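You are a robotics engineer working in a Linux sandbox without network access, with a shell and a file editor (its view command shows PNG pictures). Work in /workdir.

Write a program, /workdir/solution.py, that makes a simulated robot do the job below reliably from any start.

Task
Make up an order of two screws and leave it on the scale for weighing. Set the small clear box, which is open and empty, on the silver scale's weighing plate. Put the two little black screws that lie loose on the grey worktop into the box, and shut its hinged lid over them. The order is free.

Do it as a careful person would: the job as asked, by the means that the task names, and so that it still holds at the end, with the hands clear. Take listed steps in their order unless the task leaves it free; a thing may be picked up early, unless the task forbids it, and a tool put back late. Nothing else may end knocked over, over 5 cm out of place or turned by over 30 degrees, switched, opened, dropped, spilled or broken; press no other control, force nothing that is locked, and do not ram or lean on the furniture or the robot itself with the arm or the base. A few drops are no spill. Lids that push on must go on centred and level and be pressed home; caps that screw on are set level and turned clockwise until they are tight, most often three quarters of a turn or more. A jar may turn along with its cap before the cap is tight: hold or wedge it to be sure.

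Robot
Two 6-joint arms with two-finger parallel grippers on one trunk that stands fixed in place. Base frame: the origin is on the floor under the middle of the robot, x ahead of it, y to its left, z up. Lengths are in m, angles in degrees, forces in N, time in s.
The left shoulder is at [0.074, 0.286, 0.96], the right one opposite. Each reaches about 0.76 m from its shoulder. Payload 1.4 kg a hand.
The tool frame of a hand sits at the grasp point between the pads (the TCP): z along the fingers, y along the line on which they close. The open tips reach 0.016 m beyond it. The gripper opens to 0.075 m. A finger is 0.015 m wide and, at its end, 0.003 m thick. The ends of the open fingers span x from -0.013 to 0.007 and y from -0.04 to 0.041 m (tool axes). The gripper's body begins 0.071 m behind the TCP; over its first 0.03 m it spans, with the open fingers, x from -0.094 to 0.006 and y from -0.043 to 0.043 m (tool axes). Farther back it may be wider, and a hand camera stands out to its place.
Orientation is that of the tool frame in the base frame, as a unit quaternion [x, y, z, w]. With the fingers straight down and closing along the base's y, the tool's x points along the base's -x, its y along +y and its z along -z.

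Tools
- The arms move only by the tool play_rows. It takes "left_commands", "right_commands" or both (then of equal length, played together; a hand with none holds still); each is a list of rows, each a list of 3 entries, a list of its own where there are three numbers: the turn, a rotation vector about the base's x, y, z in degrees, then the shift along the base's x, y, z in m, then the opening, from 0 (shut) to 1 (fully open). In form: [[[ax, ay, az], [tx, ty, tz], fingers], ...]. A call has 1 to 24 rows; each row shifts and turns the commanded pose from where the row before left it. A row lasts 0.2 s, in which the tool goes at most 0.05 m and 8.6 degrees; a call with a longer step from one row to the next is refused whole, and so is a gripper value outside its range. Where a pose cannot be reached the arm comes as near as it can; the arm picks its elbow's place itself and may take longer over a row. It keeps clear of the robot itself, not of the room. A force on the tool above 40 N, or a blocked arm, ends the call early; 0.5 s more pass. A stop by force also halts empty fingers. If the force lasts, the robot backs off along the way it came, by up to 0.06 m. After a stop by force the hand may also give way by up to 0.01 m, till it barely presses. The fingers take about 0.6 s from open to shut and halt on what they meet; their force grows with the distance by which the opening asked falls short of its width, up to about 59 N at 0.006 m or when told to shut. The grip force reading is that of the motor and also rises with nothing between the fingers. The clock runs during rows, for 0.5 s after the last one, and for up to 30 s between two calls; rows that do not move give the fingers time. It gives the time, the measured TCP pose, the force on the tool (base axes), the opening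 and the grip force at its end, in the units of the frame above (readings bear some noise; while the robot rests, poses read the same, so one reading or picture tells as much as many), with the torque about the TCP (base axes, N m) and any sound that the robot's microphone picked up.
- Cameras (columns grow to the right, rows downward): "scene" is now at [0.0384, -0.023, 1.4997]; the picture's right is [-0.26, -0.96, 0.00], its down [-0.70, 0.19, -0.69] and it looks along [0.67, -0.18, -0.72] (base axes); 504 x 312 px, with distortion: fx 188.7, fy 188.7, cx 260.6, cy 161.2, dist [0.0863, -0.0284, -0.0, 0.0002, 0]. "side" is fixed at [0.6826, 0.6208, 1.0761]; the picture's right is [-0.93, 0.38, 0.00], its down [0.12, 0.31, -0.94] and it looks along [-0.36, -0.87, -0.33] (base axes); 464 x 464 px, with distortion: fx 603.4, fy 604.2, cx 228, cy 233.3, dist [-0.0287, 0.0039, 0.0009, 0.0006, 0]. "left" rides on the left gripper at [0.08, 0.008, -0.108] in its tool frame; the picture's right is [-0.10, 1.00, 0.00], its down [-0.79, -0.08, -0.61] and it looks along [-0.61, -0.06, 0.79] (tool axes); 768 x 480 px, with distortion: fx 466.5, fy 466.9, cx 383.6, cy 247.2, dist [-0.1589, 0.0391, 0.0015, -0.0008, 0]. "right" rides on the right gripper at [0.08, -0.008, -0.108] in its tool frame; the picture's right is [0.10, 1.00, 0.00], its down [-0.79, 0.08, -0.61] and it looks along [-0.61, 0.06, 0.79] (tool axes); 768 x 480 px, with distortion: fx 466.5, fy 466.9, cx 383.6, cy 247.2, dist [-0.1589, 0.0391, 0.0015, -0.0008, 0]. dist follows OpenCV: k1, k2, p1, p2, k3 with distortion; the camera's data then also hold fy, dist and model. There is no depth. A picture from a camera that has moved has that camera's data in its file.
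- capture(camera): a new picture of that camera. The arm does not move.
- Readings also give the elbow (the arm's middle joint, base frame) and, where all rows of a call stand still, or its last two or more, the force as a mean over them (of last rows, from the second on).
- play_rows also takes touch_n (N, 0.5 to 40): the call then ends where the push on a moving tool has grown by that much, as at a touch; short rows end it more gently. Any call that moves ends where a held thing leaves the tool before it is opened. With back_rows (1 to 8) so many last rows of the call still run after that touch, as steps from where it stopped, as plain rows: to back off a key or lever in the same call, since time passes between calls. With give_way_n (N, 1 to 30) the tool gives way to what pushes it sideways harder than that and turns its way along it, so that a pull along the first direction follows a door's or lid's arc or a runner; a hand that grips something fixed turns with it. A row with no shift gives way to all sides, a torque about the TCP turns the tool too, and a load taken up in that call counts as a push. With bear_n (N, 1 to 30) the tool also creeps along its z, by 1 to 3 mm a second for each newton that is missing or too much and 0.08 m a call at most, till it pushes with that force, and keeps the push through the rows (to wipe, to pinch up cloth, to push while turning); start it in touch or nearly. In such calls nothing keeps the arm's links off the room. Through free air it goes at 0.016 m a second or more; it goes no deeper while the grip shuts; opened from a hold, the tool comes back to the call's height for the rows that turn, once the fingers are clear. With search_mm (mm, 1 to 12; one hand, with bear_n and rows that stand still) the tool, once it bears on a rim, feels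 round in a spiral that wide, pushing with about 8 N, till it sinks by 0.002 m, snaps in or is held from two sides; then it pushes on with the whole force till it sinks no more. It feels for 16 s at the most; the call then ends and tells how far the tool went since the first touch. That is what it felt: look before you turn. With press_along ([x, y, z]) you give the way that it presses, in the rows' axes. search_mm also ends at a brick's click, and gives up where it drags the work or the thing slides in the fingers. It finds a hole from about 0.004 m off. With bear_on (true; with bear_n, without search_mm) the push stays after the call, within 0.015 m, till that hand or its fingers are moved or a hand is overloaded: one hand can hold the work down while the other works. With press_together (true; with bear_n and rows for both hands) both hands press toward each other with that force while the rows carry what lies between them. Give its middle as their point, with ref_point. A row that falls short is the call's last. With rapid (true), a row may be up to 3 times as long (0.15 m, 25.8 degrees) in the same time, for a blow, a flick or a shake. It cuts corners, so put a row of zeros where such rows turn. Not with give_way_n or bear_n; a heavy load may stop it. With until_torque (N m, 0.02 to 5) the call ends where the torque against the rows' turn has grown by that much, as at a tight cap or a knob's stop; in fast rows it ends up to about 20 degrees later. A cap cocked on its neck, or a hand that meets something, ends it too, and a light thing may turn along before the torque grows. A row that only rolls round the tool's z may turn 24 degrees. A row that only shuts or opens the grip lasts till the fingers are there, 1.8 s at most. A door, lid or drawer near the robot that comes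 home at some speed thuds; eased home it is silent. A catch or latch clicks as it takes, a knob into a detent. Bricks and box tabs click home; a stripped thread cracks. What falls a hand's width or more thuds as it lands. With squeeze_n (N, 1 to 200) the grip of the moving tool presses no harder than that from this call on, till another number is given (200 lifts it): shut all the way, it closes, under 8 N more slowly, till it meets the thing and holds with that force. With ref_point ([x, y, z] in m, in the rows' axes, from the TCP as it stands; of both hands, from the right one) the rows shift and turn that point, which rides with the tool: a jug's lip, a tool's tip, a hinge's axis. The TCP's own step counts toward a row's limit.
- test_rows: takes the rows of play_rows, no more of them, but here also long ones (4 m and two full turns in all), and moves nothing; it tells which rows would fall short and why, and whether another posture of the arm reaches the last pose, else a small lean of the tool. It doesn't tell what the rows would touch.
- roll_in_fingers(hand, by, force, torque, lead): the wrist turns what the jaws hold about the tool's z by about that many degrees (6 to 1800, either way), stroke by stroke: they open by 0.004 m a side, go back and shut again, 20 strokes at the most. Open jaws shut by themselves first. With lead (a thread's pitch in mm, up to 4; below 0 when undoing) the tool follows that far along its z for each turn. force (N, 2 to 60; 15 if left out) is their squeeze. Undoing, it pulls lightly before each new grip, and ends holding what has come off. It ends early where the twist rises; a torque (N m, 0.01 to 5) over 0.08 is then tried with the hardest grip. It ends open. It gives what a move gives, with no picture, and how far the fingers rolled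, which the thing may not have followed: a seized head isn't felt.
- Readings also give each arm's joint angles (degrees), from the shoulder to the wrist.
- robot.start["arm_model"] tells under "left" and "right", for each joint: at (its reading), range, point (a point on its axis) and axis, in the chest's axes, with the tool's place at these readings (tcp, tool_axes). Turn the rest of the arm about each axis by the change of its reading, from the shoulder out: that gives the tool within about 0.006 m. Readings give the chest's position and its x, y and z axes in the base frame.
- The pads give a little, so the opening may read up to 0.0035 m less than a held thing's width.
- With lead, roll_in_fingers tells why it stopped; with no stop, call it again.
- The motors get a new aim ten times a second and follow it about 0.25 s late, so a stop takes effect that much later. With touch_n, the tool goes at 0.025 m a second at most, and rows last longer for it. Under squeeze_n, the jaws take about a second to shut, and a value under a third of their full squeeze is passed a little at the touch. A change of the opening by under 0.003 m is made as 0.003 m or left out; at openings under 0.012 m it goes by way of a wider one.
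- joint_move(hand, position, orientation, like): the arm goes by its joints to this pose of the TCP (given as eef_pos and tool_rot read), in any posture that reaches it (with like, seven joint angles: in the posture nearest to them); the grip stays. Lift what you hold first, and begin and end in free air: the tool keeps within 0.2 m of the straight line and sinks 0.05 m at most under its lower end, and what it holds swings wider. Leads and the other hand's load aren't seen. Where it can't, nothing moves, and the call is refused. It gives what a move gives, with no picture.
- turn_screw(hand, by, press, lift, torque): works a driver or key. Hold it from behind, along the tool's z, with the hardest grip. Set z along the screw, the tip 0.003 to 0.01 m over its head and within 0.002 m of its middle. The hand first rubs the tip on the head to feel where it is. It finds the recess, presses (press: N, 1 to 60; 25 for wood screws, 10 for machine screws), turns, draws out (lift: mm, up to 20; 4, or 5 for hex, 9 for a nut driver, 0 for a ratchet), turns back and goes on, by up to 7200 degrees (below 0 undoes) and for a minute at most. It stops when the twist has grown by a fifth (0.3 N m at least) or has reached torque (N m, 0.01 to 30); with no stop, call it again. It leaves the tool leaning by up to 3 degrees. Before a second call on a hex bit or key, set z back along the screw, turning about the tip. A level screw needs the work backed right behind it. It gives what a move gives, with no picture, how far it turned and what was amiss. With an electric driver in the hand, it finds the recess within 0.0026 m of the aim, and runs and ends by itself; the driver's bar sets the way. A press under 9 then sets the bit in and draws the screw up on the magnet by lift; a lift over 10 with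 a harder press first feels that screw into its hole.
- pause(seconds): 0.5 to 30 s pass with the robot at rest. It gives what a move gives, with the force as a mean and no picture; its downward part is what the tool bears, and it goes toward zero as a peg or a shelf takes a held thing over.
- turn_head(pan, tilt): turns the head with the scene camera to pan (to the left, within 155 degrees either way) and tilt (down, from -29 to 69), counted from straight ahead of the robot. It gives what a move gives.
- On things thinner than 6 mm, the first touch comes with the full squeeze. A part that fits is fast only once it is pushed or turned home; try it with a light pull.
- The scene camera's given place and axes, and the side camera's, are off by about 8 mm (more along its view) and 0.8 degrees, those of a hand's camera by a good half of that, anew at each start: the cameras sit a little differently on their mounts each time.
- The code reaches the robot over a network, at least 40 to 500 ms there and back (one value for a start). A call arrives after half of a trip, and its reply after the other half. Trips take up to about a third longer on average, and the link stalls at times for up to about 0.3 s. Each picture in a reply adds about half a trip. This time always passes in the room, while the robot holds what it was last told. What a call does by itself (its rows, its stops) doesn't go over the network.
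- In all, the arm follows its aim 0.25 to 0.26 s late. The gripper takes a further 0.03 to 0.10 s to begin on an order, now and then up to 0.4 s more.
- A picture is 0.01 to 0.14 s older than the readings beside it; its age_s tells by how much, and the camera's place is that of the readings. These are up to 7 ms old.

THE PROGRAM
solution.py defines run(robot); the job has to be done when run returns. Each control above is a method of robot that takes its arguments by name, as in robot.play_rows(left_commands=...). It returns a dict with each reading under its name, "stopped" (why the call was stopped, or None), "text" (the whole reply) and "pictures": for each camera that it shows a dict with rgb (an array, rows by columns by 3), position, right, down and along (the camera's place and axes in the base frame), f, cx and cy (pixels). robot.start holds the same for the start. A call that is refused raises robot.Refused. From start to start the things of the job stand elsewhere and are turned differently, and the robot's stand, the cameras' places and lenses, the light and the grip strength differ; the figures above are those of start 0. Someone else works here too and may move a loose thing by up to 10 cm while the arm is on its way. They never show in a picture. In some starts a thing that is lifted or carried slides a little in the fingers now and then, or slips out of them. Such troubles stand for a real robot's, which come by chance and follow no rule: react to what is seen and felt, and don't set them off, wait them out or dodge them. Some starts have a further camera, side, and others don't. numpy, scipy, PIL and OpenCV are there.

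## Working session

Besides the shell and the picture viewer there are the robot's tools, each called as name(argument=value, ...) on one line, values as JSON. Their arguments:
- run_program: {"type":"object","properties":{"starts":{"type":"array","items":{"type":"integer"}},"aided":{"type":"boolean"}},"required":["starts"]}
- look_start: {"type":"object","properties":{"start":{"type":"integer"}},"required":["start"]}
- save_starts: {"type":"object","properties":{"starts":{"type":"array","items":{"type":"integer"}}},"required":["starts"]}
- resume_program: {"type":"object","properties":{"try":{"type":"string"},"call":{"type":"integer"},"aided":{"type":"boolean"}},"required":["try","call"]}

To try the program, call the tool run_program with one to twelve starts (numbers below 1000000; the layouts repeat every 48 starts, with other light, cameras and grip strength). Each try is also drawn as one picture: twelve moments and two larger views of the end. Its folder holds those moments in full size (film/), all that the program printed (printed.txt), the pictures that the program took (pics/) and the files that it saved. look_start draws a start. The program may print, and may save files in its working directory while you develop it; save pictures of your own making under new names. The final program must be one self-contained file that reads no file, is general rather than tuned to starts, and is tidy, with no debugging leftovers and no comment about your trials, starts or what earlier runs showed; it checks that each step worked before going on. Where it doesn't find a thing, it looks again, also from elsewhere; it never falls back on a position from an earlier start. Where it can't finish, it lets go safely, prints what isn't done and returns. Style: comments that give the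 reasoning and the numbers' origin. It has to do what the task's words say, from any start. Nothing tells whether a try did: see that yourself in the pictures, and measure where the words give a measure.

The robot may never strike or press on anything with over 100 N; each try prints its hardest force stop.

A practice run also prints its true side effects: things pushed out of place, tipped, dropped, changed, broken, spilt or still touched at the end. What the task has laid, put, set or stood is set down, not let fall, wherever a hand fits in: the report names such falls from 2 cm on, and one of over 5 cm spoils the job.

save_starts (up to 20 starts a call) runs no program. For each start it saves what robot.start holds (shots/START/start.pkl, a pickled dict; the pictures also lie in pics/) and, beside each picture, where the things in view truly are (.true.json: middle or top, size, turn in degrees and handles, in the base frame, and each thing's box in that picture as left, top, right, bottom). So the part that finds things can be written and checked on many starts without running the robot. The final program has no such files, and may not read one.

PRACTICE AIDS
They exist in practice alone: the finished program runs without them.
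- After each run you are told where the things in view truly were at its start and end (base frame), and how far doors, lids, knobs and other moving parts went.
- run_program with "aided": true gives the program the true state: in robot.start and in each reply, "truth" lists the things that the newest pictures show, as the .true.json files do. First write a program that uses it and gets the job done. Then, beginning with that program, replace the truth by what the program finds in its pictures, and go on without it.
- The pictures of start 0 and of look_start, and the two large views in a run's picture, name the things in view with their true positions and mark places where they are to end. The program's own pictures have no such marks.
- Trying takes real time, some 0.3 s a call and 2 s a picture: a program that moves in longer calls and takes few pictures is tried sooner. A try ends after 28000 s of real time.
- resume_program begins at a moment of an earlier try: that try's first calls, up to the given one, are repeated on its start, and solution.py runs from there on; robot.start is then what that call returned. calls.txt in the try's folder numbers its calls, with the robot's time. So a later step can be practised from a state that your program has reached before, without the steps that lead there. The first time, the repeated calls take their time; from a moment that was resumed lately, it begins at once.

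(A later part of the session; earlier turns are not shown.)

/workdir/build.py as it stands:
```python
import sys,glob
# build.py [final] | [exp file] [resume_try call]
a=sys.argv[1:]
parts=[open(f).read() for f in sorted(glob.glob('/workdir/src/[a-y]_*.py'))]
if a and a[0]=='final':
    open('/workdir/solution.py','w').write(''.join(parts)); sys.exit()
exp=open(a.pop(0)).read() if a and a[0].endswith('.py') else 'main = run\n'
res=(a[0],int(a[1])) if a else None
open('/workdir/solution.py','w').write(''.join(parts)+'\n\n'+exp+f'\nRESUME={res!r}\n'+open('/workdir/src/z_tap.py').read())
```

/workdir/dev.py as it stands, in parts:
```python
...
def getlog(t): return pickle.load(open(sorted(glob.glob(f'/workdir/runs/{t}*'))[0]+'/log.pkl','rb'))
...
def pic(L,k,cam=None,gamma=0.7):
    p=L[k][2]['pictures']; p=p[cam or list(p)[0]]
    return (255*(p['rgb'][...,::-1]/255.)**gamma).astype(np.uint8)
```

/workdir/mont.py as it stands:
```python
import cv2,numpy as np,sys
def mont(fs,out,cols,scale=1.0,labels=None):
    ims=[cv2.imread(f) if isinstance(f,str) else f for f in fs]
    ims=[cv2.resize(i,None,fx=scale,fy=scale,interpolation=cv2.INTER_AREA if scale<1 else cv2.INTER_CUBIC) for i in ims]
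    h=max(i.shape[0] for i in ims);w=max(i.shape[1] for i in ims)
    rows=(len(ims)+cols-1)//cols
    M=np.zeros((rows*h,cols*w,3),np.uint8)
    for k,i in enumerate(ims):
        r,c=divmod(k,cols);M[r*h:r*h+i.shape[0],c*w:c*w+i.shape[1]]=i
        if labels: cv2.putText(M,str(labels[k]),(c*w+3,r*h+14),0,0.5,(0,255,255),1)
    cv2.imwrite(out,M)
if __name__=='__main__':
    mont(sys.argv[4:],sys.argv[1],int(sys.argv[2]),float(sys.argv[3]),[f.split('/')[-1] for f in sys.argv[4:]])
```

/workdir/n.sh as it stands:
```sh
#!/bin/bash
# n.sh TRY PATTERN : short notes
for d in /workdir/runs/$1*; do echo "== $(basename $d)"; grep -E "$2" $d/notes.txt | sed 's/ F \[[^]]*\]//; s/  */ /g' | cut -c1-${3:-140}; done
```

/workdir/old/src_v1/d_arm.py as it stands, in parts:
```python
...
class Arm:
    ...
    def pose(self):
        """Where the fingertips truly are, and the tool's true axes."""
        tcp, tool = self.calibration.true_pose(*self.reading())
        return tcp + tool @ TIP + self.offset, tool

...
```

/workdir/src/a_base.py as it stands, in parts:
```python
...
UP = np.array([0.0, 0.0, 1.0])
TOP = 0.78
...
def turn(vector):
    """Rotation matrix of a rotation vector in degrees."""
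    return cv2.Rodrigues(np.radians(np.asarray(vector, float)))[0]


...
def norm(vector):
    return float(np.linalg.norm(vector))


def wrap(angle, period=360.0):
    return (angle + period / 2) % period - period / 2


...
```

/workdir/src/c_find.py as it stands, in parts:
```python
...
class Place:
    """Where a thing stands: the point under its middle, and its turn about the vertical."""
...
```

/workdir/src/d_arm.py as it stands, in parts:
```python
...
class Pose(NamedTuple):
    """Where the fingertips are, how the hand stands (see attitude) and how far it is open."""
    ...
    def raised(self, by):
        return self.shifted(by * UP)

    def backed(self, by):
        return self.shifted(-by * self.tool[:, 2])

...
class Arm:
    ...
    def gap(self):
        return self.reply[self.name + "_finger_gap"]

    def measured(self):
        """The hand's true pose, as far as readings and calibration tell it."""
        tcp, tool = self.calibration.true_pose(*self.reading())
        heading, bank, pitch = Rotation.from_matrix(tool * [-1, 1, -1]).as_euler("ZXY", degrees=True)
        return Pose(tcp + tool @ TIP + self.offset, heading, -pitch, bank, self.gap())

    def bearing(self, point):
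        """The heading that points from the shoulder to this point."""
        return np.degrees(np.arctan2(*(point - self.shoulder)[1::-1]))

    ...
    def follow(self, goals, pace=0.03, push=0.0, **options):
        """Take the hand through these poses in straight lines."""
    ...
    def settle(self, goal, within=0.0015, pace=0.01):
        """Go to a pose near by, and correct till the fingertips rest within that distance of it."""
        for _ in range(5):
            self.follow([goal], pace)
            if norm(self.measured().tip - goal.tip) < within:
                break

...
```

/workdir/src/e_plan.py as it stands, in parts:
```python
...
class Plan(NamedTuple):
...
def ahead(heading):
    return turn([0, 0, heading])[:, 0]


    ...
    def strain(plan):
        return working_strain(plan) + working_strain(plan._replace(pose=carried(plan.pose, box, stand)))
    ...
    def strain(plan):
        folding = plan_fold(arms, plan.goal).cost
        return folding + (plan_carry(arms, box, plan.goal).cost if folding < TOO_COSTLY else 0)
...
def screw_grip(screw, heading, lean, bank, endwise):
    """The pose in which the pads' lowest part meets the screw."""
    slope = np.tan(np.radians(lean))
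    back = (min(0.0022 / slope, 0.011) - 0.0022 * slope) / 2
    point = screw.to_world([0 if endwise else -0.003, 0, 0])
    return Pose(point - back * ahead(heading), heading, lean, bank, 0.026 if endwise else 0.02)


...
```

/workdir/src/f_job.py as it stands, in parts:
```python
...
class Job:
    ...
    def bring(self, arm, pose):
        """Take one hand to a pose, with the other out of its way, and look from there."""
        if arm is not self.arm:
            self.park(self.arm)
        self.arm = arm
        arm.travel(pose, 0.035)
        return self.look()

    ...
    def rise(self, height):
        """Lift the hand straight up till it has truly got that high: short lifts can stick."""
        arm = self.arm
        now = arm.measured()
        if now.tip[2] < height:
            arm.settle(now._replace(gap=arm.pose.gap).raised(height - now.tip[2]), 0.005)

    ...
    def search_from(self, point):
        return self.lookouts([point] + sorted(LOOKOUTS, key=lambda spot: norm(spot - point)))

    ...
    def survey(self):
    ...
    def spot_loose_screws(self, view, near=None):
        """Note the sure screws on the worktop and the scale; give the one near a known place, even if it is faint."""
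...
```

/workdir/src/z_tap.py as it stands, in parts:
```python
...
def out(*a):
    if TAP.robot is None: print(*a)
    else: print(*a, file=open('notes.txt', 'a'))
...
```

run_program(starts=[18,45,7,31], aided=true)

```text
start 18: the program ran to its end; ended at 261 s after 138 calls; force stops 0; side effects: none; picture: runs/020_start18/film.png
truly, at the start (base frame, m): clear screw box middle [0.536, -0.184, 0.785], turned 41.0 degrees; kitchen scale pan top [0.617, 0.082, 0.798], turned -135.0 degrees; motor screw middle [0.451, 0.088, 0.783], turned 51.0 degrees; screw box top [0.536, -0.184, 0.784], turned 41.0 degrees; motor screw middle [0.644, 0.242, 0.783], turned 110.0 degrees; screw box lid middle [0.515, -0.159, 0.8], turned to 150.0 degrees (shut 0.0, open 150.0); kitchen scale tare button middle [0.504, 0.117, 0.799], slid to -0.0 (shut 0.0, open 0.002); kitchen scale middle [0.604, 0.095, 0.789], turned -135.0 degrees
truly, at the end (base frame, m): clear screw box middle [0.612, 0.064, 0.803], turned 151.0 degrees; kitchen scale pan top [0.617, 0.082, 0.798], turned -135.0 degrees; motor screw middle [0.611, 0.075, 0.805], turned -21.0 degrees; screw box top [0.612, 0.064, 0.802], turned 151.0 degrees; motor screw middle [0.616, 0.06, 0.805], turned 129.0 degrees; screw box lid middle [0.613, 0.065, 0.81], turned to -0.0 degrees (shut 0.0, open 150.0); kitchen scale tare button middle [0.504, 0.117, 0.799], slid to -0.0 (shut 0.0, open 0.002); top right parts cabinet drawer middle [0.657, -0.213, 1.015], slid to 0.0 (shut 0.0, open 0.125); middle right parts cabinet drawer middle [0.657, -0.213, 0.917], slid to 0.0 (shut 0.0, open 0.125); motor screw middle [0.638, -0.194, 0.795], turned -115.0 degrees; bottom right parts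 cabinet drawer middle [0.657, -0.213, 0.82], slid to 0.0 (shut 0.0, open 0.125); motor screw middle [0.656, -0.211, 0.795], turned -115.0 degrees; kitchen scale middle [0.604, 0.095, 0.789], turned -135.0 degrees
truly, parts that move: screw box lid turns from 0 (shut) to 150 (open) degrees: 150 at the start, 0 to 150 on the way, -0 at the end; kitchen scale tare button slides from 0 (shut) to 2 (open) mm: -0 at the start, -0 to -0 on the way, -0 at the end; top right parts cabinet drawer slides from 0 (shut) to 125 (open) mm: 0 at the start, 0 to 0 on the way, 0 at the end; middle right parts cabinet drawer slides from 0 (shut) to 125 (open) mm: 0 at the start, 0 to 0 on the way, 0 at the end; bottom right parts cabinet drawer slides from 0 (shut) to 125 (open) mm: 0 at the start, 0 to 0 on the way, 0 at the end; top third parts cabinet drawer slides from 0 (shut) to 125 (open) mm: 0 at the start, 0 to 0 on the way, 0 at the end; middle third parts cabinet drawer slides from 0 (shut) to 125 (open) mm: 0 at the start, 0 to 0 on the way, 0 at the end; bottom third parts cabinet drawer slides from 0 (shut) to 125 (open) mm: 0 at the start, 0 to 0 on the way, 0 at the end
#56 the screw isn't gripped as meant
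#70 the screw isn't gripped as meant

start 45: the program ran to its end; ended at 20 s after 15 calls; force stops 0; side effects: none; picture: runs/020_start45/film.png
truly, at the start (base frame, m): clear screw box middle [0.534, -0.24, 0.785], turned 32.0 degrees; kitchen scale pan top [0.636, -0.057, 0.798], turned -135.0 degrees; motor screw middle [0.369, -0.122, 0.783], turned 6.0 degrees; screw box top [0.534, -0.24, 0.784], turned 32.0 degrees; motor screw middle [0.707, 0.19, 0.783], turned 55.0 degrees; screw box lid middle [0.517, -0.212, 0.8], turned to 150.0 degrees (shut 0.0, open 150.0); kitchen scale tare button middle [0.524, -0.022, 0.799], slid to -0.0 (shut 0.0, open 0.002); kitchen scale middle [0.624, -0.044, 0.789], turned -135.0 degrees
truly, at the end (base frame, m): clear screw box middle [0.534, -0.24, 0.785], turned 32.0 degrees; kitchen scale pan top [0.636, -0.057, 0.798], turned -135.0 degrees; motor screw middle [0.369, -0.122, 0.783], turned 6.0 degrees; screw box top [0.534, -0.24, 0.784], turned 32.0 degrees; motor screw middle [0.707, 0.19, 0.783], turned 55.0 degrees; screw box lid middle [0.517, -0.212, 0.8], turned to 150.0 degrees (shut 0.0, open 150.0); top right parts cabinet drawer middle [0.657, -0.283, 1.015], slid to 0.0 (shut 0.0, open 0.125); middle right parts cabinet drawer middle [0.657, -0.283, 0.917], slid to 0.0 (shut 0.0, open 0.125); motor screw middle [0.638, -0.264, 0.795], turned -115.0 degrees; bottom right parts cabinet drawer middle [0.657, -0.283, 0.82], slid to 0.0 (shut 0.0, open 0.125); kitchen scale tare button middle [0.524, -0.022, 0.799], slid to -0.0 (shut 0.0, open 0.002)
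truly, parts that move: screw box lid turns from 0 (shut) to 150 (open) degrees: 150 at the start, 150 to 150 on the way, 150 at the end; kitchen scale tare button slides from 0 (shut) to 2 (open) mm: -0 at the start, -0 to -0 on the way, -0 at the end; top right parts cabinet drawer slides from 0 (shut) to 125 (open) mm: 0 at the start, 0 to 0 on the way, 0 at the end; middle right parts cabinet drawer slides from 0 (shut) to 125 (open) mm: 0 at the start, 0 to 0 on the way, 0 at the end; bottom right parts cabinet drawer slides from 0 (shut) to 125 (open) mm: 0 at the start, 0 to 0 on the way, 0 at the end; top third parts cabinet drawer slides from 0 (shut) to 125 (open) mm: 0 at the start, 0 to 0 on the way, 0 at the end; middle third parts cabinet drawer slides from 0 (shut) to 125 (open) mm: 0 at the start, 0 to 0 on the way, 0 at the end; bottom third parts cabinet drawer slides from 0 (shut) to 125 (open) mm: 0 at the start, 0 to 0 on the way, 0 at the end
Not done: no arm can reach to carry the box

start 7: the program ran to its end; ended at 191 s after 118 calls; force stops 0; side effects: dish screw on the floor; picture: runs/020_start7/film.png
truly, at the start (base frame, m): clear screw box middle [0.53, -0.173, 0.785], turned 89.0 degrees; kitchen scale pan top [0.578, 0.035, 0.798], turned -90.0 degrees; motor screw middle [0.449, -0.212, 0.783], turned 104.0 degrees; screw box top [0.53, -0.173, 0.784], turned 89.0 degrees; motor screw middle [0.658, 0.202, 0.783], turned -104.0 degrees; screw box lid middle [0.498, -0.172, 0.8], turned to 150.0 degrees (shut 0.0, open 150.0); kitchen scale tare button middle [0.474, -0.02, 0.799], slid to -0.0 (shut 0.0, open 0.002); kitchen scale middle [0.56, 0.035, 0.789], turned -90.0 degrees
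truly, at the end (base frame, m): clear screw box middle [0.569, 0.036, 0.803], turned 150.0 degrees; kitchen scale pan top [0.578, 0.035, 0.798], turned -90.0 degrees; motor screw middle [0.561, 0.044, 0.805], turned -146.0 degrees; screw box top [0.569, 0.036, 0.802], turned 150.0 degrees; screw box lid middle [0.553, 0.008, 0.818], turned to 150.0 degrees (shut 0.0, open 150.0); bench brush middle [0.35, 0.59, 0.764], turned -80.0 degrees; kitchen scale tare button middle [0.474, -0.02, 0.799], slid to -0.0 (shut 0.0, open 0.002); test button middle [0.513, 0.543, 0.771], slid to -0.0 (shut 0.0, open 0.003); cell tester middle [0.5, 0.57, 0.765], turned -99.0 degrees; kitchen scale middle [0.56, 0.035, 0.789], turned -90.0 degrees; battery tin middle [0.15, 0.67, 0.775], turned -90.0 degrees; steel parts dish middle [0.645, 0.45, 0.767], turned -90.0 degrees
truly, parts that move: screw box lid turns from 0 (shut) to 150 (open) degrees: 150 at the start, 150 to 150 on the way, 150 at the end; kitchen scale tare button slides from 0 (shut) to 2 (open) mm: -0 at the start, -0 to -0 on the way, -0 at the end; test button slides from 0 (shut) to 3 (open) mm: -0 at the start, -0 to -0 on the way, -0 at the end; top drawer slides from 0 (shut) to 365 (open) mm: 0 at the start, 0 to 0 on the way, 0 at the end; middle right parts cabinet drawer slides from 0 (shut) to 125 (open) mm: 0 at the start, 0 to 0 on the way, 0 at the end; top right parts cabinet drawer slides from 0 (shut) to 125 (open) mm: 0 at the start, 0 to 0 on the way, 0 at the end; bottom right parts cabinet drawer slides from 0 (shut) to 125 (open) mm: 0 at the start, 0 to 0 on the way, 0 at the end; middle third parts cabinet drawer slides from 0 (shut) to 125 (open) mm: 0 at the start, 0 to 0 on the way,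 0 at the end
#54 the screw isn't gripped as meant
#60 the screw isn't where it was
#77 the screw isn't gripped as meant
#81 the screw lies otherwise than it seemed
#89 stopped in row 1 (left hand): the held thing left the tool; the comman
#93 the screw isn't where it was
Not done: a screw wasn't found

start 31: the program ran to its end; ended at 182 s after 91 calls; force stops 0; side effects: none; picture: runs/020_start31/film.png
truly, at the start (base frame, m): clear screw box middle [0.566, -0.096, 0.785], turned 178.0 degrees; kitchen scale pan top [0.594, 0.06, 0.798], turned -90.0 degrees; motor screw middle [0.619, -0.123, 0.783], turned -99.0 degrees; screw box top [0.566, -0.096, 0.784], turned 178.0 degrees; motor screw middle [0.587, 0.247, 0.783], turned -101.0 degrees; screw box lid middle [0.565, -0.128, 0.8], turned to 150.0 degrees (shut 0.0, open 150.0); kitchen scale tare button middle [0.49, 0.005, 0.799], slid to -0.0 (shut 0.0, open 0.002); kitchen scale middle [0.576, 0.06, 0.789], turned -90.0 degrees; top drawer middle [0.561, 0.06, 0.668], slid to 0.0 (shut 0.0, open 0.365)
truly, at the end (base frame, m): clear screw box middle [0.594, 0.05, 0.803], turned -135.0 degrees; kitchen scale pan top [0.594, 0.06, 0.798], turned -90.0 degrees; motor screw middle [0.599, 0.056, 0.804], turned -152.0 degrees; screw box top [0.594, 0.05, 0.802], turned -135.0 degrees; motor screw middle [0.583, 0.042, 0.804], turned 160.0 degrees; screw box lid middle [0.594, 0.05, 0.81], turned to -0.0 degrees (shut 0.0, open 150.0); kitchen scale tare button middle [0.49, 0.005, 0.799], slid to -0.0 (shut 0.0, open 0.002); bench brush middle [0.3, 0.64, 0.764], turned -80.0 degrees; kitchen scale middle [0.576, 0.06, 0.789], turned -90.0 degrees; cell tester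 middle [0.45, 0.62, 0.765], turned -99.0 degrees; steel parts dish middle [0.595, 0.5, 0.767], turned -90.0 degrees; aa battery middle [0.544, 0.6, 0.757], turned -70.0 degrees
truly, parts that move: screw box lid turns from 0 (shut) to 150 (open) degrees: 150 at the start, 0 to 150 on the way, -0 at the end; kitchen scale tare button slides from 0 (shut) to 2 (open) mm: -0 at the start, -0 to -0 on the way, -0 at the end; top drawer slides from 0 (shut) to 365 (open) mm: 0 at the start, 0 to 0 on the way, 0 at the end; top right parts cabinet drawer slides from 0 (shut) to 125 (open) mm: 0 at the start, 0 to 0 on the way, 0 at the end; middle right parts cabinet drawer slides from 0 (shut) to 125 (open) mm: 0 at the start, 0 to 0 on the way, 0 at the end; bottom right parts cabinet drawer slides from 0 (shut) to 125 (open) mm: 0 at the start, 0 to 0 on the way, 0 at the end; middle third parts cabinet drawer slides from 0 (shut) to 125 (open) mm: 0 at the start, 0 to 0 on the way, 0 at the end; top third parts cabinet drawer slides from 0 (shut) to 125 (open) mm: 0 at the start, 0 to 0 on the way, 0 at the end
#17 the box isn't where it was
```

```bash
cd /workdir && for t in 020_start7 020_start18; do echo == $t; grep -E "screw \(|seen|down|half|shut|SETB|^#[0-9]+  box" runs/$t/notes.txt | sed 's/box \[[^|]*| scr [^|]*|//; s/| lid.*//; s/  */ /g' | cut -c1-125 | sed -n '9,44p'; done;  python3 -c "
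exec(open('dev.py').read())
import re
ims=[];ls=[]
for t in ('020_start7','020_start18','020_start31'):
    L=getlog(t)
    for k in [int(m)+1 for m in re.findall(r'#(\d+) half',open(f'runs/{t}/notes.txt').read())]:
        ims.append(cv2.resize(pic(L,k)[140:240,330:450],None,fx=2.3,fy=2.3,interpolation=cv2.INTER_CUBIC)); ls.append(t[9:]+'#%d g%.1f'%(k,1000*L[k+1][2][L[k][1]['camera']+'_finger_gap']))
mont(ims,'v/a.png',5,1,ls)"
```

```text
== 020_start7
#34 shut [0.3 0.7 1.2] F [-2.5, -0.6, 5.1] gap 0.004 57.3 
#43 screw (0.6666,0.1998,-100.0; 0.96) <5.7 left [667. 201. 780.] h70 l28 b-20 False> 
#46 seen (0.6665,0.1991,-105.0; 0.88) 
#51 down [-0.7 -0. 5.5] F [7.1, -1.6, 6.3] gap 0.02 0.1 
#52 half [1.4 0.4 3.3] F [-10.6, 2.0, 1.5] gap 0.0082 0.2 
#53 scr [0.658, 0.202, 0.783] y-104 
#54 shut [ 5.2 -1.4 4.4] F [-5.3, 1.4, 2.1] gap 0.0 41.8 
#54 SETBACK the screw isn't gripped as meant scr [0.665, 0.202, 0.782] y-114 
#58 screw (0.6665,0.1991,-105.0; 0.88) <5.6 left [667. 199. 780.] h75 l20 b-20 False> 
#60 seen None 
#60 SETBACK the screw isn't where it was scr [0.663, 0.203, 0.783] y-110 
#69 screw (0.6711,0.2015,-115.0; 0.97) <5.1 left [672. 203. 780.] h65 l28 b-20 False> 
#71 seen (0.6708,0.2007,-115.0; 0.89) 
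#74 down [1.6 0.4 5.1] F [4.4, -1.9, 3.1] gap 0.0202 0.0 
#75 half [ 0.8 -1.1 3. ] F [3.8, -1.2, 3.4] gap 0.0084 0.7 
#76 scr [0.663, 0.203, 0.783] y-110 
#77 shut [ 3.2 -1.5 3.4] F [2.2, -1.2, 2.5] gap 0.0 43.7 
#77 SETBACK the screw isn't gripped as meant scr [0.67, 0.201, 0.782] y-124 
#79 screw (0.6708,0.2007,-115.0; 0.89) <5.1 left [671. 202. 780.] h65 l28 b-20 False> 
#81 seen (0.6831,0.1906,-160.0; 0.94) 
#81 SETBACK the screw lies otherwise than it seemed scr [0.675, 0.193, 0.783] y-159 
#82 screw (0.6831,0.1906,-160.0; 0.94) <3.6 left [686. 192. 780.] h20 l40 b-10 False> 
#84 seen (0.6834,0.1912,-165.0; 0.90) 
#86 down [0.6 0.6 2.5] F [2.7, -1.9, 2.2] gap 0.02 0.0 
#87 half [ 0.7 -1.5 -0.2] F [-3.2, 0.3, 1.0] gap 0.008 0.5 
#88 scr [0.675, 0.193, 0.783] y-159 
#89 SETBACK stopped in row 1 (left hand): the held thing left the tool; the commanded pose is now the measured one scr [0.921
#91 screw (0.6834,0.1912,-165.0; 0.90) <3.5 left [686. 192. 780.] h5 l40 b0 False> 
#93 seen None 
#93 SETBACK the screw isn't where it was scr [0.916, 0.131, 0.002] y-81 
== 020_start18
#38 shut [-1.3 1.4 2.1] F [-0.1, -0.4, 5.0] gap 0.004 54.5 
#48 screw (0.6346,0.2334,110.0; 0.95) <2.7 left [635. 232. 780.] h-70 l28 b10 False> 
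#50 seen (0.6354,0.2341,110.0; 0.92) 
#53 down [-2.2 1.1 2. ] F [5.8, 1.9, 7.6] gap 0.0202 0.8 
#54 half [-3.7 0.6 1.3] F [1.9, 0.4, 5.7] gap 0.0083 0.4 
#55 scr [0.643, 0.242, 0.783] y110 
#56 shut [-2.8 0.5 1.7] F [-8.1, 0.4, 3.7] gap 0.0014 54.6 
#56 SETBACK the screw isn't gripped as meant scr [0.643, 0.24, 0.783] y108 
#61 screw (0.6354,0.2341,110.0; 0.92) <2.7 left [636. 233. 780.] h-70 l28 b10 False> 
#63 seen (0.6347,0.2331,110.0; 0.93) 
#67 down [ 0.9 -0.3 2.4] F [9.6, 0.3, 4.4] gap 0.0205 0.0 
#68 half [-0.1 1.7 0.6] F [-1.3, -0.1, 3.2] gap 0.009 0.7 
#69 scr [0.643, 0.241, 0.783] y107 
#70 shut [1.9 1.1 2.7] F [-2.3, 0.4, 2.3] gap 0.0 41.8 
#70 SETBACK the screw isn't gripped as meant scr [0.644, 0.237, 0.782] y104 
#73 screw (0.6347,0.2331,110.0; 0.93) <2.7 left [635. 232. 780.] h-70 l28 b10 False> 
#75 seen (0.6321,0.2287,110.0; 0.93) 
#81 down [0.5 1.8 2. ] F [-5.6, 0.4, 3.7] gap 0.0202 0.6 
#82 half [-0. -0.4 1.7] F [-2.8, 0.6, 2.2] gap 0.0083 0.1 
#83 scr [0.641, 0.236, 0.782] y112 
#84 shut [ 4.7 -1.3 0.5] F [3.7, 0.3, 3.3] gap 0.004 55.0 
#125 down [ 1.9 -0.2 2.6] F [2.6, -0.4, 2.8] gap 0.0749 0.0 
```

View /workdir/v/a.png

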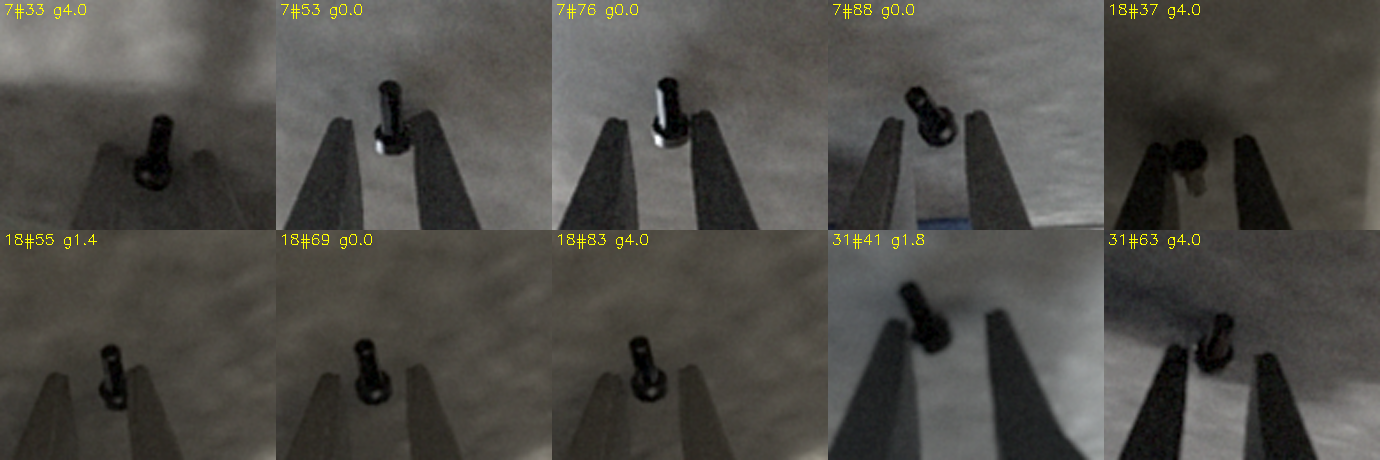

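```bash
cd /workdir && cat > exp/p1.py <<'EOF'
def main(robot):
    rng = np.random.default_rng(int(abs(robot.start['left_eef_pos'][0]) * 1e4))
    j = Job(robot); j.survey(); room = j.room
    screw = max(j.loose, key=lambda s: s.point[1]); arm = j.arms[1]; home = screw.point.copy()
    home[0] = min(home[0], 0.62); home[1] = 0.5 * (home[1] + room.scale.point[1] + 0.16)
    force = lambda: arm.reply['left_finger_force']
    for trial in range(36):
        try:
            for _ in range(50):
                heading, lean = arm.bearing(screw.point) + rng.uniform(-40, 40), rng.choice([20, 28, 34, 40])
                if arm.strain(Pose(screw.point + 0.01 * UP, heading, lean, gap=0.02), Pose(screw.point, heading, lean, gap=0.02).backed(0.035)) < 1.5: break
            v = j.bring(arm, Pose(screw.point, heading, lean, gap=0.02).backed(0.035))
            seen = j.spot_loose_screws(v, screw)
            if seen is None:
                j.loose = []
                for v in j.search_from(screw.point):
                    j.spot_loose_screws(v); c = [s for s in j.loose if norm(s.point - home) < 0.12]
                    if c: screw = c[0]; break
                else: return
                continue
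            screw = seen; rel = wrap(screw.yaw - heading); endwise = abs(wrap(rel, 180)) > 45
            grip = screw_grip(screw, heading, lean, 0, endwise)
            arm.settle(grip.raised(0.009)); arm.follow([grip.raised(-0.002)], 0.004, push=True)
            err = (arm.measured().tip - grip.tip) @ turn([0, 0, heading]) * 1000
            arm.grip(0.004, squeeze_n=5); g1 = (arm.gap() * 1000, force())
            if force() < 2: arm.grip(0.001)
            g2 = (arm.gap() * 1000, force()); k = len(robot.log)
            ok = False
            if force() > 2:
                up = grip._replace(gap=arm.pose.gap)
                try:
                    arm.follow([up.raised(0.012)], 0.01)
                    new = up._replace(tip=home, heading=arm.bearing(home) + rng.uniform(-35, 35))
                    arm.follow([new.raised(0.014)], 0.02); ok = force() > 2
                    if ok: 
                        arm.follow([new], 0.006, push=True); screw = Place(*(home + 0.003 * ahead(new.heading))[:2], TOP, 0)
                except Setback: pass
            out(f'T #{k} rel {rel:.0f} lean {lean} err {err[0]:.1f} {err[1]:.1f} {err[2]:.1f} g1 {g1[0]:.1f} {g1[1]:.1f} g2 {g2[0]:.1f} {g2[1]:.1f} ok {int(ok)}')
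            arm.grip(0.02); j.rise(TOP + 0.02)
        except Setback as e:
            out('T setback', e); j.rise(TOP + 0.03)
EOF
python3 build.py exp/p1.py
```

```text
(no output)
```

run_program(starts=[7,31], aided=true)

```text
start 7: the program ran to its end; ended at 137 s after 96 calls; force stops 0; side effects: none; picture: runs/021_start7/film.png
truly, at the start (base frame, m): clear screw box middle [0.53, -0.173, 0.785], turned 89.0 degrees; kitchen scale pan top [0.578, 0.035, 0.798], turned -90.0 degrees; motor screw middle [0.449, -0.212, 0.783], turned 104.0 degrees; screw box top [0.53, -0.173, 0.784], turned 89.0 degrees; motor screw middle [0.658, 0.202, 0.783], turned -104.0 degrees; screw box lid middle [0.498, -0.172, 0.8], turned to 150.0 degrees (shut 0.0, open 150.0); kitchen scale tare button middle [0.474, -0.02, 0.799], slid to -0.0 (shut 0.0, open 0.002); kitchen scale middle [0.56, 0.035, 0.789], turned -90.0 degrees
truly, at the end (base frame, m): clear screw box middle [0.53, -0.173, 0.785], turned 89.0 degrees; kitchen scale pan top [0.578, 0.034, 0.798], turned -90.0 degrees; motor screw middle [0.449, -0.212, 0.783], turned 104.0 degrees; screw box top [0.53, -0.173, 0.784], turned 89.0 degrees; screw box lid middle [0.498, -0.172, 0.8], turned to 150.0 degrees (shut 0.0, open 150.0); kitchen scale tare button middle [0.474, -0.021, 0.799], slid to -0.0 (shut 0.0, open 0.002); kitchen scale middle [0.56, 0.034, 0.789], turned -90.0 degrees; bench brush middle [0.35, 0.59, 0.764], turned -80.0 degrees; test button middle [0.513, 0.543, 0.771], slid to -0.0 (shut 0.0, open 0.003); cell tester middle [0.5, 0.57, 0.765], turned -99.0 degrees; top drawer middle [0.611, 0.01, 0.668], slid to 0.0 (shut 0.0, open 0.365);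 battery tin middle [0.15, 0.67, 0.775], turned -90.0 degrees
truly, parts that move: screw box lid turns from 0 (shut) to 150 (open) degrees: 150 at the start, 150 to 150 on the way, 150 at the end; kitchen scale tare button slides from 0 (shut) to 2 (open) mm: -0 at the start, -0 to -0 on the way, -0 at the end; test button slides from 0 (shut) to 3 (open) mm: -0 at the start, -0 to -0 on the way, -0 at the end; top drawer slides from 0 (shut) to 365 (open) mm: 0 at the start, 0 to 0 on the way, 0 at the end; middle right parts cabinet drawer slides from 0 (shut) to 125 (open) mm: 0 at the start, 0 to 0 on the way, 0 at the end; top right parts cabinet drawer slides from 0 (shut) to 125 (open) mm: 0 at the start, 0 to 0 on the way, 0 at the end; bottom right parts cabinet drawer slides from 0 (shut) to 125 (open) mm: 0 at the start, 0 to 0 on the way, 0 at the end; middle third parts cabinet drawer slides from 0 (shut) to 125 (open) mm: 0 at the start, 0 to 0 on the way, 0 at the end

start 31: the program ran to its end; ended at 584 s after 381 calls; force stops 0; side effects: dish screw on the floor; picture: runs/021_start31/film.png
truly, at the start (base frame, m): clear screw box middle [0.566, -0.096, 0.785], turned 178.0 degrees; kitchen scale pan top [0.594, 0.06, 0.798], turned -90.0 degrees; motor screw middle [0.619, -0.123, 0.783], turned -99.0 degrees; screw box top [0.566, -0.096, 0.784], turned 178.0 degrees; motor screw middle [0.587, 0.247, 0.783], turned -101.0 degrees; screw box lid middle [0.565, -0.128, 0.8], turned to 150.0 degrees (shut 0.0, open 150.0); kitchen scale tare button middle [0.49, 0.005, 0.799], slid to -0.0 (shut 0.0, open 0.002); kitchen scale middle [0.576, 0.06, 0.789], turned -90.0 degrees; top drawer middle [0.561, 0.06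, 0.668], slid to 0.0 (shut 0.0, open 0.365)
truly, at the end (base frame, m): clear screw box middle [0.566, -0.096, 0.785], turned 178.0 degrees; kitchen scale pan top [0.594, 0.06, 0.798], turned -90.0 degrees; screw box top [0.566, -0.096, 0.784], turned 178.0 degrees; motor screw middle [-0.07, 0.63, 0.005], turned 9.0 degrees; screw box lid middle [0.565, -0.128, 0.8], turned to 150.0 degrees (shut 0.0, open 150.0); kitchen scale tare button middle [0.49, 0.005, 0.799], slid to -0.0 (shut 0.0, open 0.002); kitchen scale middle [0.576, 0.06, 0.789], turned -90.0 degrees; bench brush middle [0.3, 0.64, 0.764], turned -80.0 degrees; middle right parts cabinet drawer middle [0.765, -0.086, 0.917], slid to 0.0 (shut 0.0, open 0.125); cell tester middle [0.45, 0.62, 0.765], turned -99.0 degrees; top right parts cabinet drawer middle [0.765, -0.086, 1.015], slid to 0.0 (shut 0.0, open 0.125); bottom right parts cabinet drawer middle [0.765, -0.086, 0.82], slid to 0.0 (shut 0.0, open 0.125); steel parts dish middle [0.595, 0.5, 0.767], turned -90.0 degrees; top drawer middle [0.561, 0.06, 0.668], slid to 0.0 (shut 0.0, open 0.365)
truly, parts that move: screw box lid turns from 0 (shut) to 150 (open) degrees: 150 at the start, 150 to 150 on the way, 150 at the end; kitchen scale tare button slides from 0 (shut) to 2 (open) mm: -0 at the start, -0 to -0 on the way, -0 at the end; top drawer slides from 0 (shut) to 365 (open) mm: 0 at the start, 0 to 0 on the way, 0 at the end; top right parts cabinet drawer slides from 0 (shut) to 125 (open) mm: 0 at the start, 0 to 0 on the way, 0 at the end; middle right parts cabinet drawer slides from 0 (shut) to 125 (open) mm: 0 at the start, 0 to 0 on the way, 0 at the end; bottom right parts cabinet drawer slides from 0 (shut) to 125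 (open) mm: 0 at the start, 0 to 0 on the way, 0 at the end; middle third parts cabinet drawer slides from 0 (shut) to 125 (open) mm: 0 at the start, 0 to 0 on the way, 0 at the end; top third parts cabinet drawer slides from 0 (shut) to 125 (open) mm: 0 at the start, 0 to 0 on the way, 0 at the end
```

```bash
cd /workdir && ./n.sh 021 "^T "
```

```text
== 021_start31
T #21 rel -91 lean 20 err 0.1 -0.5 1.2 g1 10.6 6.8 g2 10.6 6.8 ok 1
T #34 rel -124 lean 20 err -0.7 0.7 0.4 g1 10.8 7.2 g2 10.8 7.2 ok 1
T #45 rel -149 lean 34 err 0.8 -1.8 0.4 g1 4.8 4.2 g2 4.8 4.2 ok 1
T #59 rel -145 lean 28 err 0.7 -0.3 0.7 g1 4.6 7.7 g2 4.6 7.7 ok 1
T #69 rel 162 lean 40 err 0.4 -0.9 0.2 g1 4.4 46.0 g2 4.4 46.0 ok 1
T #80 rel 144 lean 40 err -0.3 -1.5 0.5 g1 5.1 8.2 g2 5.1 8.2 ok 1
T setback stopped in row 1 (left hand): the held thing left the tool; the commanded pose is now the measured one
T setback stopped in row 1 (left hand): the held thing left the tool; the commanded pose is now the measured one
T #104 rel -34 lean 28 err 0.1 -1.1 1.0 g1 4.6 35.0 g2 4.6 35.0 ok 1
T setback stopped in row 1 (left hand): the held thing left the tool; the commanded pose is now the measured one
T #120 rel -43 lean 34 err -1.2 -1.4 0.7 g1 4.2 48.3 g2 4.2 48.3 ok 1
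T setback stopped in row 1 (left hand): the held thing left the tool; the commanded pose is now the measured one
T #138 rel -47 lean 28 err 0.8 1.0 0.1 g1 4.0 0.5 g2 0.0 30.0 ok 1
T #156 rel -80 lean 34 err -0.5 -0.7 -0.4 g1 11.0 3.5 g2 11.0 3.5 ok 1
T #166 rel -22 lean 40 err 0.4 -0.0 0.8 g1 4.4 46.3 g2 4.4 46.3 ok 0
T #174 rel -77 lean 28 err 2.2 -1.4 1.6 g1 10.6 19.2 g2 10.6 19.2 ok 1
T #184 rel -31 lean 34 err 2.6 1.4 1.1 g1 4.4 44.0 g2 4.4 44.0 ok 1
T #198 rel -38 lean 34 err -0.7 0.4 -0.5 g1 4.8 4.1 g2 4.8 4.1 ok 1
T #212 rel -172 lean 28 err 1.2 -0.4 0.6 g1 4.8 5.4 g2 4.8 5.4 ok 1
T #225 rel -14 lean 40 err -0.2 1.3 -0.2 g1 3.3 0.1 g2 2.2 9.2 ok 1
T #237 rel 50 lean 34 err 1.6 -0.1 1.5 g1 4.0 0.1 g2 0.0 30.1 ok 1
T #248 rel -42 lean 34 err 0.6 0.0 0.0 g1 5.3 5.0 g2 5.3 5.0 ok 1
T #259 rel 2 lean 40 err 0.9 0.1 -0.4 g1 4.8 4.8 g2 4.8 4.8 ok 1
T #270 rel -169 lean 34 err 0.4 -0.4 0.2 g1 4.8 5.6 g2 4.8 5.6 ok 1
T #284 rel -12 lean 34 err -0.6 0.7 -0.2 g1 3.3 0.1 g2 2.2 9.3 ok 1
T #294 rel 9 lean 40 err 0.2 0.1 0.3 g1 4.0 52.4 g2 4.0 52.4 ok 0
T #307 rel 30 lean 34 err 0.8 0.9 1.1 g1 3.5 0.4 g2 2.2 8.3 ok 1
T setback stopped in row 1 (left hand): the held thing left the tool; the commanded pose is now the measured one
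T #326 rel -20 lean 40 err 0.2 -1.9 0.3 g1 5.1 8.6 g2 5.1 8.6 ok 1
T #337 rel 9 lean 40 err 0.1 1.1 1.0 g1 3.5 0.0 g2 2.2 8.8 ok 1
T #350 rel -17 lean 28 err 0.5 1.3 1.1 g1 4.0 0.1 g2 0.0 30.5 ok 1
== 021_start7
T #22 rel -140 lean 40 err -0.4 -2.5 1.5 g1 4.0 0.1 g2 0.0 32.7 ok 1
T #41 rel -19 lean 20 err 2.7 -4.8 18.3 g1 4.0 0.1 g2 0.0 33.0 ok 1
T #64 rel 55 lean 20 err -8.1 1.0 15.4 g1 0.8 1.0 g2 0.0 35.1 ok 1
```

```bash
cd /workdir && python3 -c "
exec(open('dev.py').read())
L=getlog('021_start31')
for k,(n,kw,r) in enumerate(L):
    if kw.get('squeeze_n')==5:
        print(k,'dt %.2f'%(r['time_s']-[x[2]['time_s'] for x in L[:k] if 'time_s' in x[2]][-1]),' '.join('%.1f/%.0f'%(x[2]['left_finger_gap']*1000,x[2]['left_finger_force'])+('!' if x[2]['stopped'] else '') for x in L[k-1:k+3] if 'left_finger_gap' in x[2]))
" | paste - - 
```

```text
20 dt 2.90 26.4/0 10.6/7 10.6/7 10.6/7	33 dt 2.80 26.4/0 10.8/7 10.6/6 10.6/6
44 dt 2.10 20.7/0 4.8/4 4.8/4 4.8/4	58 dt 1.80 19.8/1 4.6/8 4.6/8 4.6/8
68 dt 2.00 19.8/0 4.4/46 4.4/46 4.4/46	79 dt 2.50 20.5/0 5.1/8 5.1/8 5.1/8
89 dt 3.10 20.0/0 4.0/52! 4.0/52 20.0/0	97 dt 2.60 19.8/0 4.0/52! 4.0/52 20.0/0
103 dt 1.80 20.0/0 4.6/35 5.1/7 5.1/7	113 dt 2.00 20.0/0 4.0/53! 4.0/52 20.0/0
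119 dt 1.90 20.0/0 4.2/48 4.2/48 4.2/48	129 dt 3.00 20.2/0 4.0/52! 4.0/52 20.0/0
136 dt 2.70 26.0/0 4.0/0 0.0/30 0.0/30	155 dt 2.10 26.2/0 11.0/4 11.0/4 11.0/4
165 dt 1.70 19.8/0 4.4/46 3.7/42! 19.8/0	173 dt 2.00 25.7/0 10.6/19 10.6/20 10.6/19
183 dt 1.80 19.6/0 4.4/44 4.4/44 4.4/44	197 dt 2.70 20.5/0 4.8/4 4.8/5 4.8/5
211 dt 1.80 19.8/0 4.8/5 4.8/5 4.8/5	223 dt 2.60 19.8/0 3.3/0 2.2/9 2.2/9
235 dt 2.70 26.4/0 4.0/0 0.0/30 0.0/31	247 dt 1.80 20.0/0 5.3/5 5.3/5 5.3/5
258 dt 2.10 20.2/0 4.8/5 4.8/4 4.8/4	269 dt 2.10 19.8/0 4.8/6 4.8/6 4.8/5
282 dt 2.10 19.8/0 3.3/0 2.2/9 2.2/8	293 dt 2.20 20.2/0 4.0/52 4.0/52! 20.0/0
305 dt 2.50 19.8/0 3.5/0 2.2/8 2.2/8	317 dt 2.50 20.2/1 4.0/52! 4.0/52 20.0/0
325 dt 2.30 20.0/0 5.1/9 5.1/8 5.1/8	335 dt 2.20 20.0/0 3.5/0 2.2/9 2.2/9
348 dt 2.20 20.2/0 4.0/0 0.0/30 0.0/31	
```

```bash
cd /workdir && python3 - <<'EOF'
p='exp/p1.py'; s=open(p).read()
s=s.replace('''            arm.grip(0.004, squeeze_n=5); g1 = (arm.gap() * 1000, force())
            if force() < 2: arm.grip(0.001)
''','''            st = 0; g1 = (0, 0)
            for g in ((0.0098, 0.0046, 0.0016) if endwise else (0.0046, 0.0016)):
                try: arm.grip(g)
                except Setback: st = 1
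                if not g1[0]: g1 = (arm.gap() * 1000, force())
                if force() > 2.5: break
''')
s=s.replace("ok {int(ok)}')","ok {int(ok)} {st} f{force():.0f}')").replace("if force() > 2:\n","if force() > 2.5 and arm.gap() > 0.001:\n")
s=s.replace("except Setback: pass","except Setback: st += 2")
s=s.replace("arm.bearing(screw.point) + rng.uniform(-40, 40)","arm.bearing(screw.point) + rng.uniform(-45, 45)")
s=s.replace("            v = j.bring(","            else: return\n            v = j.bring(")
s=s.replace("screw = max(j.loose, key=lambda s: s.point[1])","screw = max(j.loose, key=lambda s: s.point[1] + (s.score > 0.9))")
s=s.replace("home[0] = min(home[0], 0.62); home[1] = 0.5 * (home[1] + room.scale.point[1] + 0.16)","home = np.array([room.scale.point[0] + 0.02, room.scale.point[1] + 0.165, TOP])")
open(p,'w').write(s)
EOF
python3 build.py exp/p1.py
```

```text
(no output)
```

run_program(starts=[8,43])

```text
start 8: the program ran to its end; ended at 98 s after 53 calls; force stops 0; side effects: none; picture: runs/022_start8/film.png
truly, at the start (base frame, m): clear screw box middle [0.55, -0.114, 0.785], turned -5.0 degrees; kitchen scale pan top [0.574, 0.01, 0.798], turned -90.0 degrees; motor screw middle [0.447, -0.112, 0.783], turned 153.0 degrees; screw box top [0.55, -0.114, 0.784], turned -5.0 degrees; motor screw middle [0.452, 0.131, 0.783], turned -107.0 degrees; screw box lid middle [0.553, -0.082, 0.8], turned to 150.0 degrees (shut 0.0, open 150.0); kitchen scale tare button middle [0.47, -0.045, 0.799], slid to -0.0 (shut 0.0, open 0.002); kitchen scale middle [0.556, 0.01, 0.789], turned -90.0 degrees; top drawer middle [0.561, 0.01, 0.668], slid to 0.0 (shut 0.0, open 0.365)
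truly, at the end (base frame, m): clear screw box middle [0.55, -0.114, 0.785], turned -5.0 degrees; kitchen scale pan top [0.574, 0.01, 0.798], turned -90.0 degrees; motor screw middle [0.447, -0.112, 0.783], turned 153.0 degrees; screw box top [0.55, -0.114, 0.784], turned -5.0 degrees; screw box lid middle [0.553, -0.082, 0.8], turned to 150.0 degrees (shut 0.0, open 150.0); kitchen scale tare button middle [0.47, -0.045, 0.799], slid to -0.0 (shut 0.0, open 0.002); kitchen scale middle [0.556, 0.01, 0.789], turned -90.0 degrees; middle right parts cabinet drawer middle [0.765, -0.136, 0.917], slid to 0.0 (shut 0.0, open 0.125); top right parts cabinet drawer middle [0.765, -0.136, 1.015], slid to 0.0 (shut 0.0, open 0.125); bottom right parts cabinet drawer middle [0.765, -0.136, 0.82], slid to 0.0 (shut 0.0, open 0.125); sprung minus contact middle [0.418, 0.549, 0.776], slid to -0.0 (shut 0.0, open 0.005); middle third parts cabinet drawer middle [0.765, -0.039, 0.917], slid to 0.0 (shut 0.0, open 0.125); bench brush middle [0.3, 0.59, 0.764], turned -80.0 degrees; test button middle [0.463, 0.543, 0.771], slid to -0.0 (shut 0.0, open 0.003); small servo middle [0.747, -0.041, 0.806], turned -80.0 degrees; top third parts cabinet drawer middle [0.765, -0.039, 1.015], slid to 0.0 (shut 0.0, open 0.125)
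truly, parts that move: screw box lid turns from 0 (shut) to 150 (open) degrees: 150 at the start, 150 to 150 on the way, 150 at the end; kitchen scale tare button slides from 0 (shut) to 2 (open) mm: -0 at the start, -0 to -0 on the way, -0 at the end; top drawer slides from 0 (shut) to 365 (open) mm: 0 at the start, 0 to 0 on the way, 0 at the end; sprung minus contact slides from 0 (shut) to 5 (open) mm: -0 at the start, -0 to -0 on the way, -0 at the end; test button slides from 0 (shut) to 3 (open) mm: -0 at the start, -0 to -0 on the way, -0 at the end; top right parts cabinet drawer slides from 0 (shut) to 125 (open) mm: 0 at the start, 0 to 0 on the way, 0 at the end; middle right parts cabinet drawer slides from 0 (shut) to 125 (open) mm: 0 at the start, 0 to 0 on the way, 0 at the end; bottom right parts cabinet drawer slides from 0 (shut) to 125 (open) mm: 0 at the start, 0 to 0 on the way, 0 at the end

start 43: the program ran to its end; ended at 555 s after 423 calls; force stops 0; side effects: dish screw on the floor; picture: runs/022_start43/film.png
truly, at the start (base frame, m): clear screw box middle [0.47, -0.206, 0.785], turned -101.0 degrees; kitchen scale pan top [0.522, 0.01, 0.798], turned -90.0 degrees; motor screw middle [0.522, -0.225, 0.783], turned 120.0 degrees; screw box top [0.47, -0.206, 0.784], turned -101.0 degrees; motor screw middle [0.547, 0.132, 0.783], turned -127.0 degrees; screw box lid middle [0.502, -0.212, 0.8], turned to 150.0 degrees (shut 0.0, open 150.0); kitchen scale tare button middle [0.418, -0.045, 0.799], slid to -0.0 (shut 0.0, open 0.002); kitchen scale middle [0.504, 0.01, 0.789], turned -90.0 degrees; top drawer middle [0.511, 0.01, 0.668], slid to 0.0 (shut 0.0, open 0.365); motor screw middle [0.688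, 0.155, 0.892], turned -70.0 degrees; top second parts cabinet drawer middle [0.715, 0.058, 1.015], slid to 0.0 (shut 0.0, open 0.125); top third parts cabinet drawer middle [0.715, -0.039, 1.015], slid to 0.0 (shut 0.0, open 0.125); middle second parts cabinet drawer middle [0.715, 0.058, 0.917], slid to 0.0 (shut 0.0, open 0.125); middle third parts cabinet drawer middle [0.715, -0.039, 0.917], slid to 0.0 (shut 0.0, open 0.125)
truly, at the end (base frame, m): clear screw box middle [0.47, -0.206, 0.785], turned -101.0 degrees; kitchen scale pan top [0.522, 0.01, 0.798], turned -90.0 degrees; motor screw middle [0.522, -0.225, 0.783], turned 120.0 degrees; screw box top [0.47, -0.206, 0.784], turned -101.0 degrees; motor screw middle [-0.05, 0.492, 0.002], turned -169.0 degrees; screw box lid middle [0.502, -0.212, 0.8], turned to 150.0 degrees (shut 0.0, open 150.0); kitchen scale tare button middle [0.418, -0.045, 0.799], slid to -0.0 (shut 0.0, open 0.002); kitchen scale middle [0.504, 0.01, 0.789], turned -90.0 degrees; middle right parts cabinet drawer middle [0.715, -0.136, 0.917], slid to 0.0 (shut 0.0, open 0.125); steel parts dish middle [0.545, 0.45, 0.767], turned -90.0 degrees; bench brush middle [0.25, 0.59, 0.764], turned -80.0 degrees; cell tester middle [0.4, 0.57, 0.765], turned -99.0 degrees; top right parts cabinet drawer middle [0.715, -0.136, 1.015], slid to 0.0 (shut 0.0, open 0.125); bottom right parts cabinet drawer middle [0.715, -0.136, 0.82], slid to 0.0 (shut 0.0, open 0.125); top drawer middle [0.511, 0.01, 0.668], slid to 0.0 (shut 0.0, open 0.365); middle third parts cabinet drawer middle [0.715, -0.039, 0.917], slid to 0.0 (shut 0.0, open 0.125)
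truly, parts that move: screw box lid turns from 0 (shut) to 150 (open) degrees: 150 at the start, 150 to 150 on the way, 150 at the end; kitchen scale tare button slides from 0 (shut) to 2 (open) mm: -0 at the start, -0 to -0 on the way, -0 at the end; top drawer slides from 0 (shut) to 365 (open) mm: 0 at the start, 0 to 0 on the way, 0 at the end; top second parts cabinet drawer slides from 0 (shut) to 125 (open) mm: 0 at the start, 0 to 0 on the way, 0 at the end; top third parts cabinet drawer slides from 0 (shut) to 125 (open) mm: 0 at the start, 0 to 0 on the way, 0 at the end; middle second parts cabinet drawer slides from 0 (shut) to 125 (open) mm: 0 at the start, 0 to 0 on the way, 0 at the end; middle third parts cabinet drawer slides from 0 (shut) to 125 (open) mm: 0 at the start, 0 to 0 on the way, 0 at the end; top right parts cabinet drawer slides from 0 (shut) to 125 (open) mm: 0 at the start, 0 to 0 on the way, 0 at the end
```

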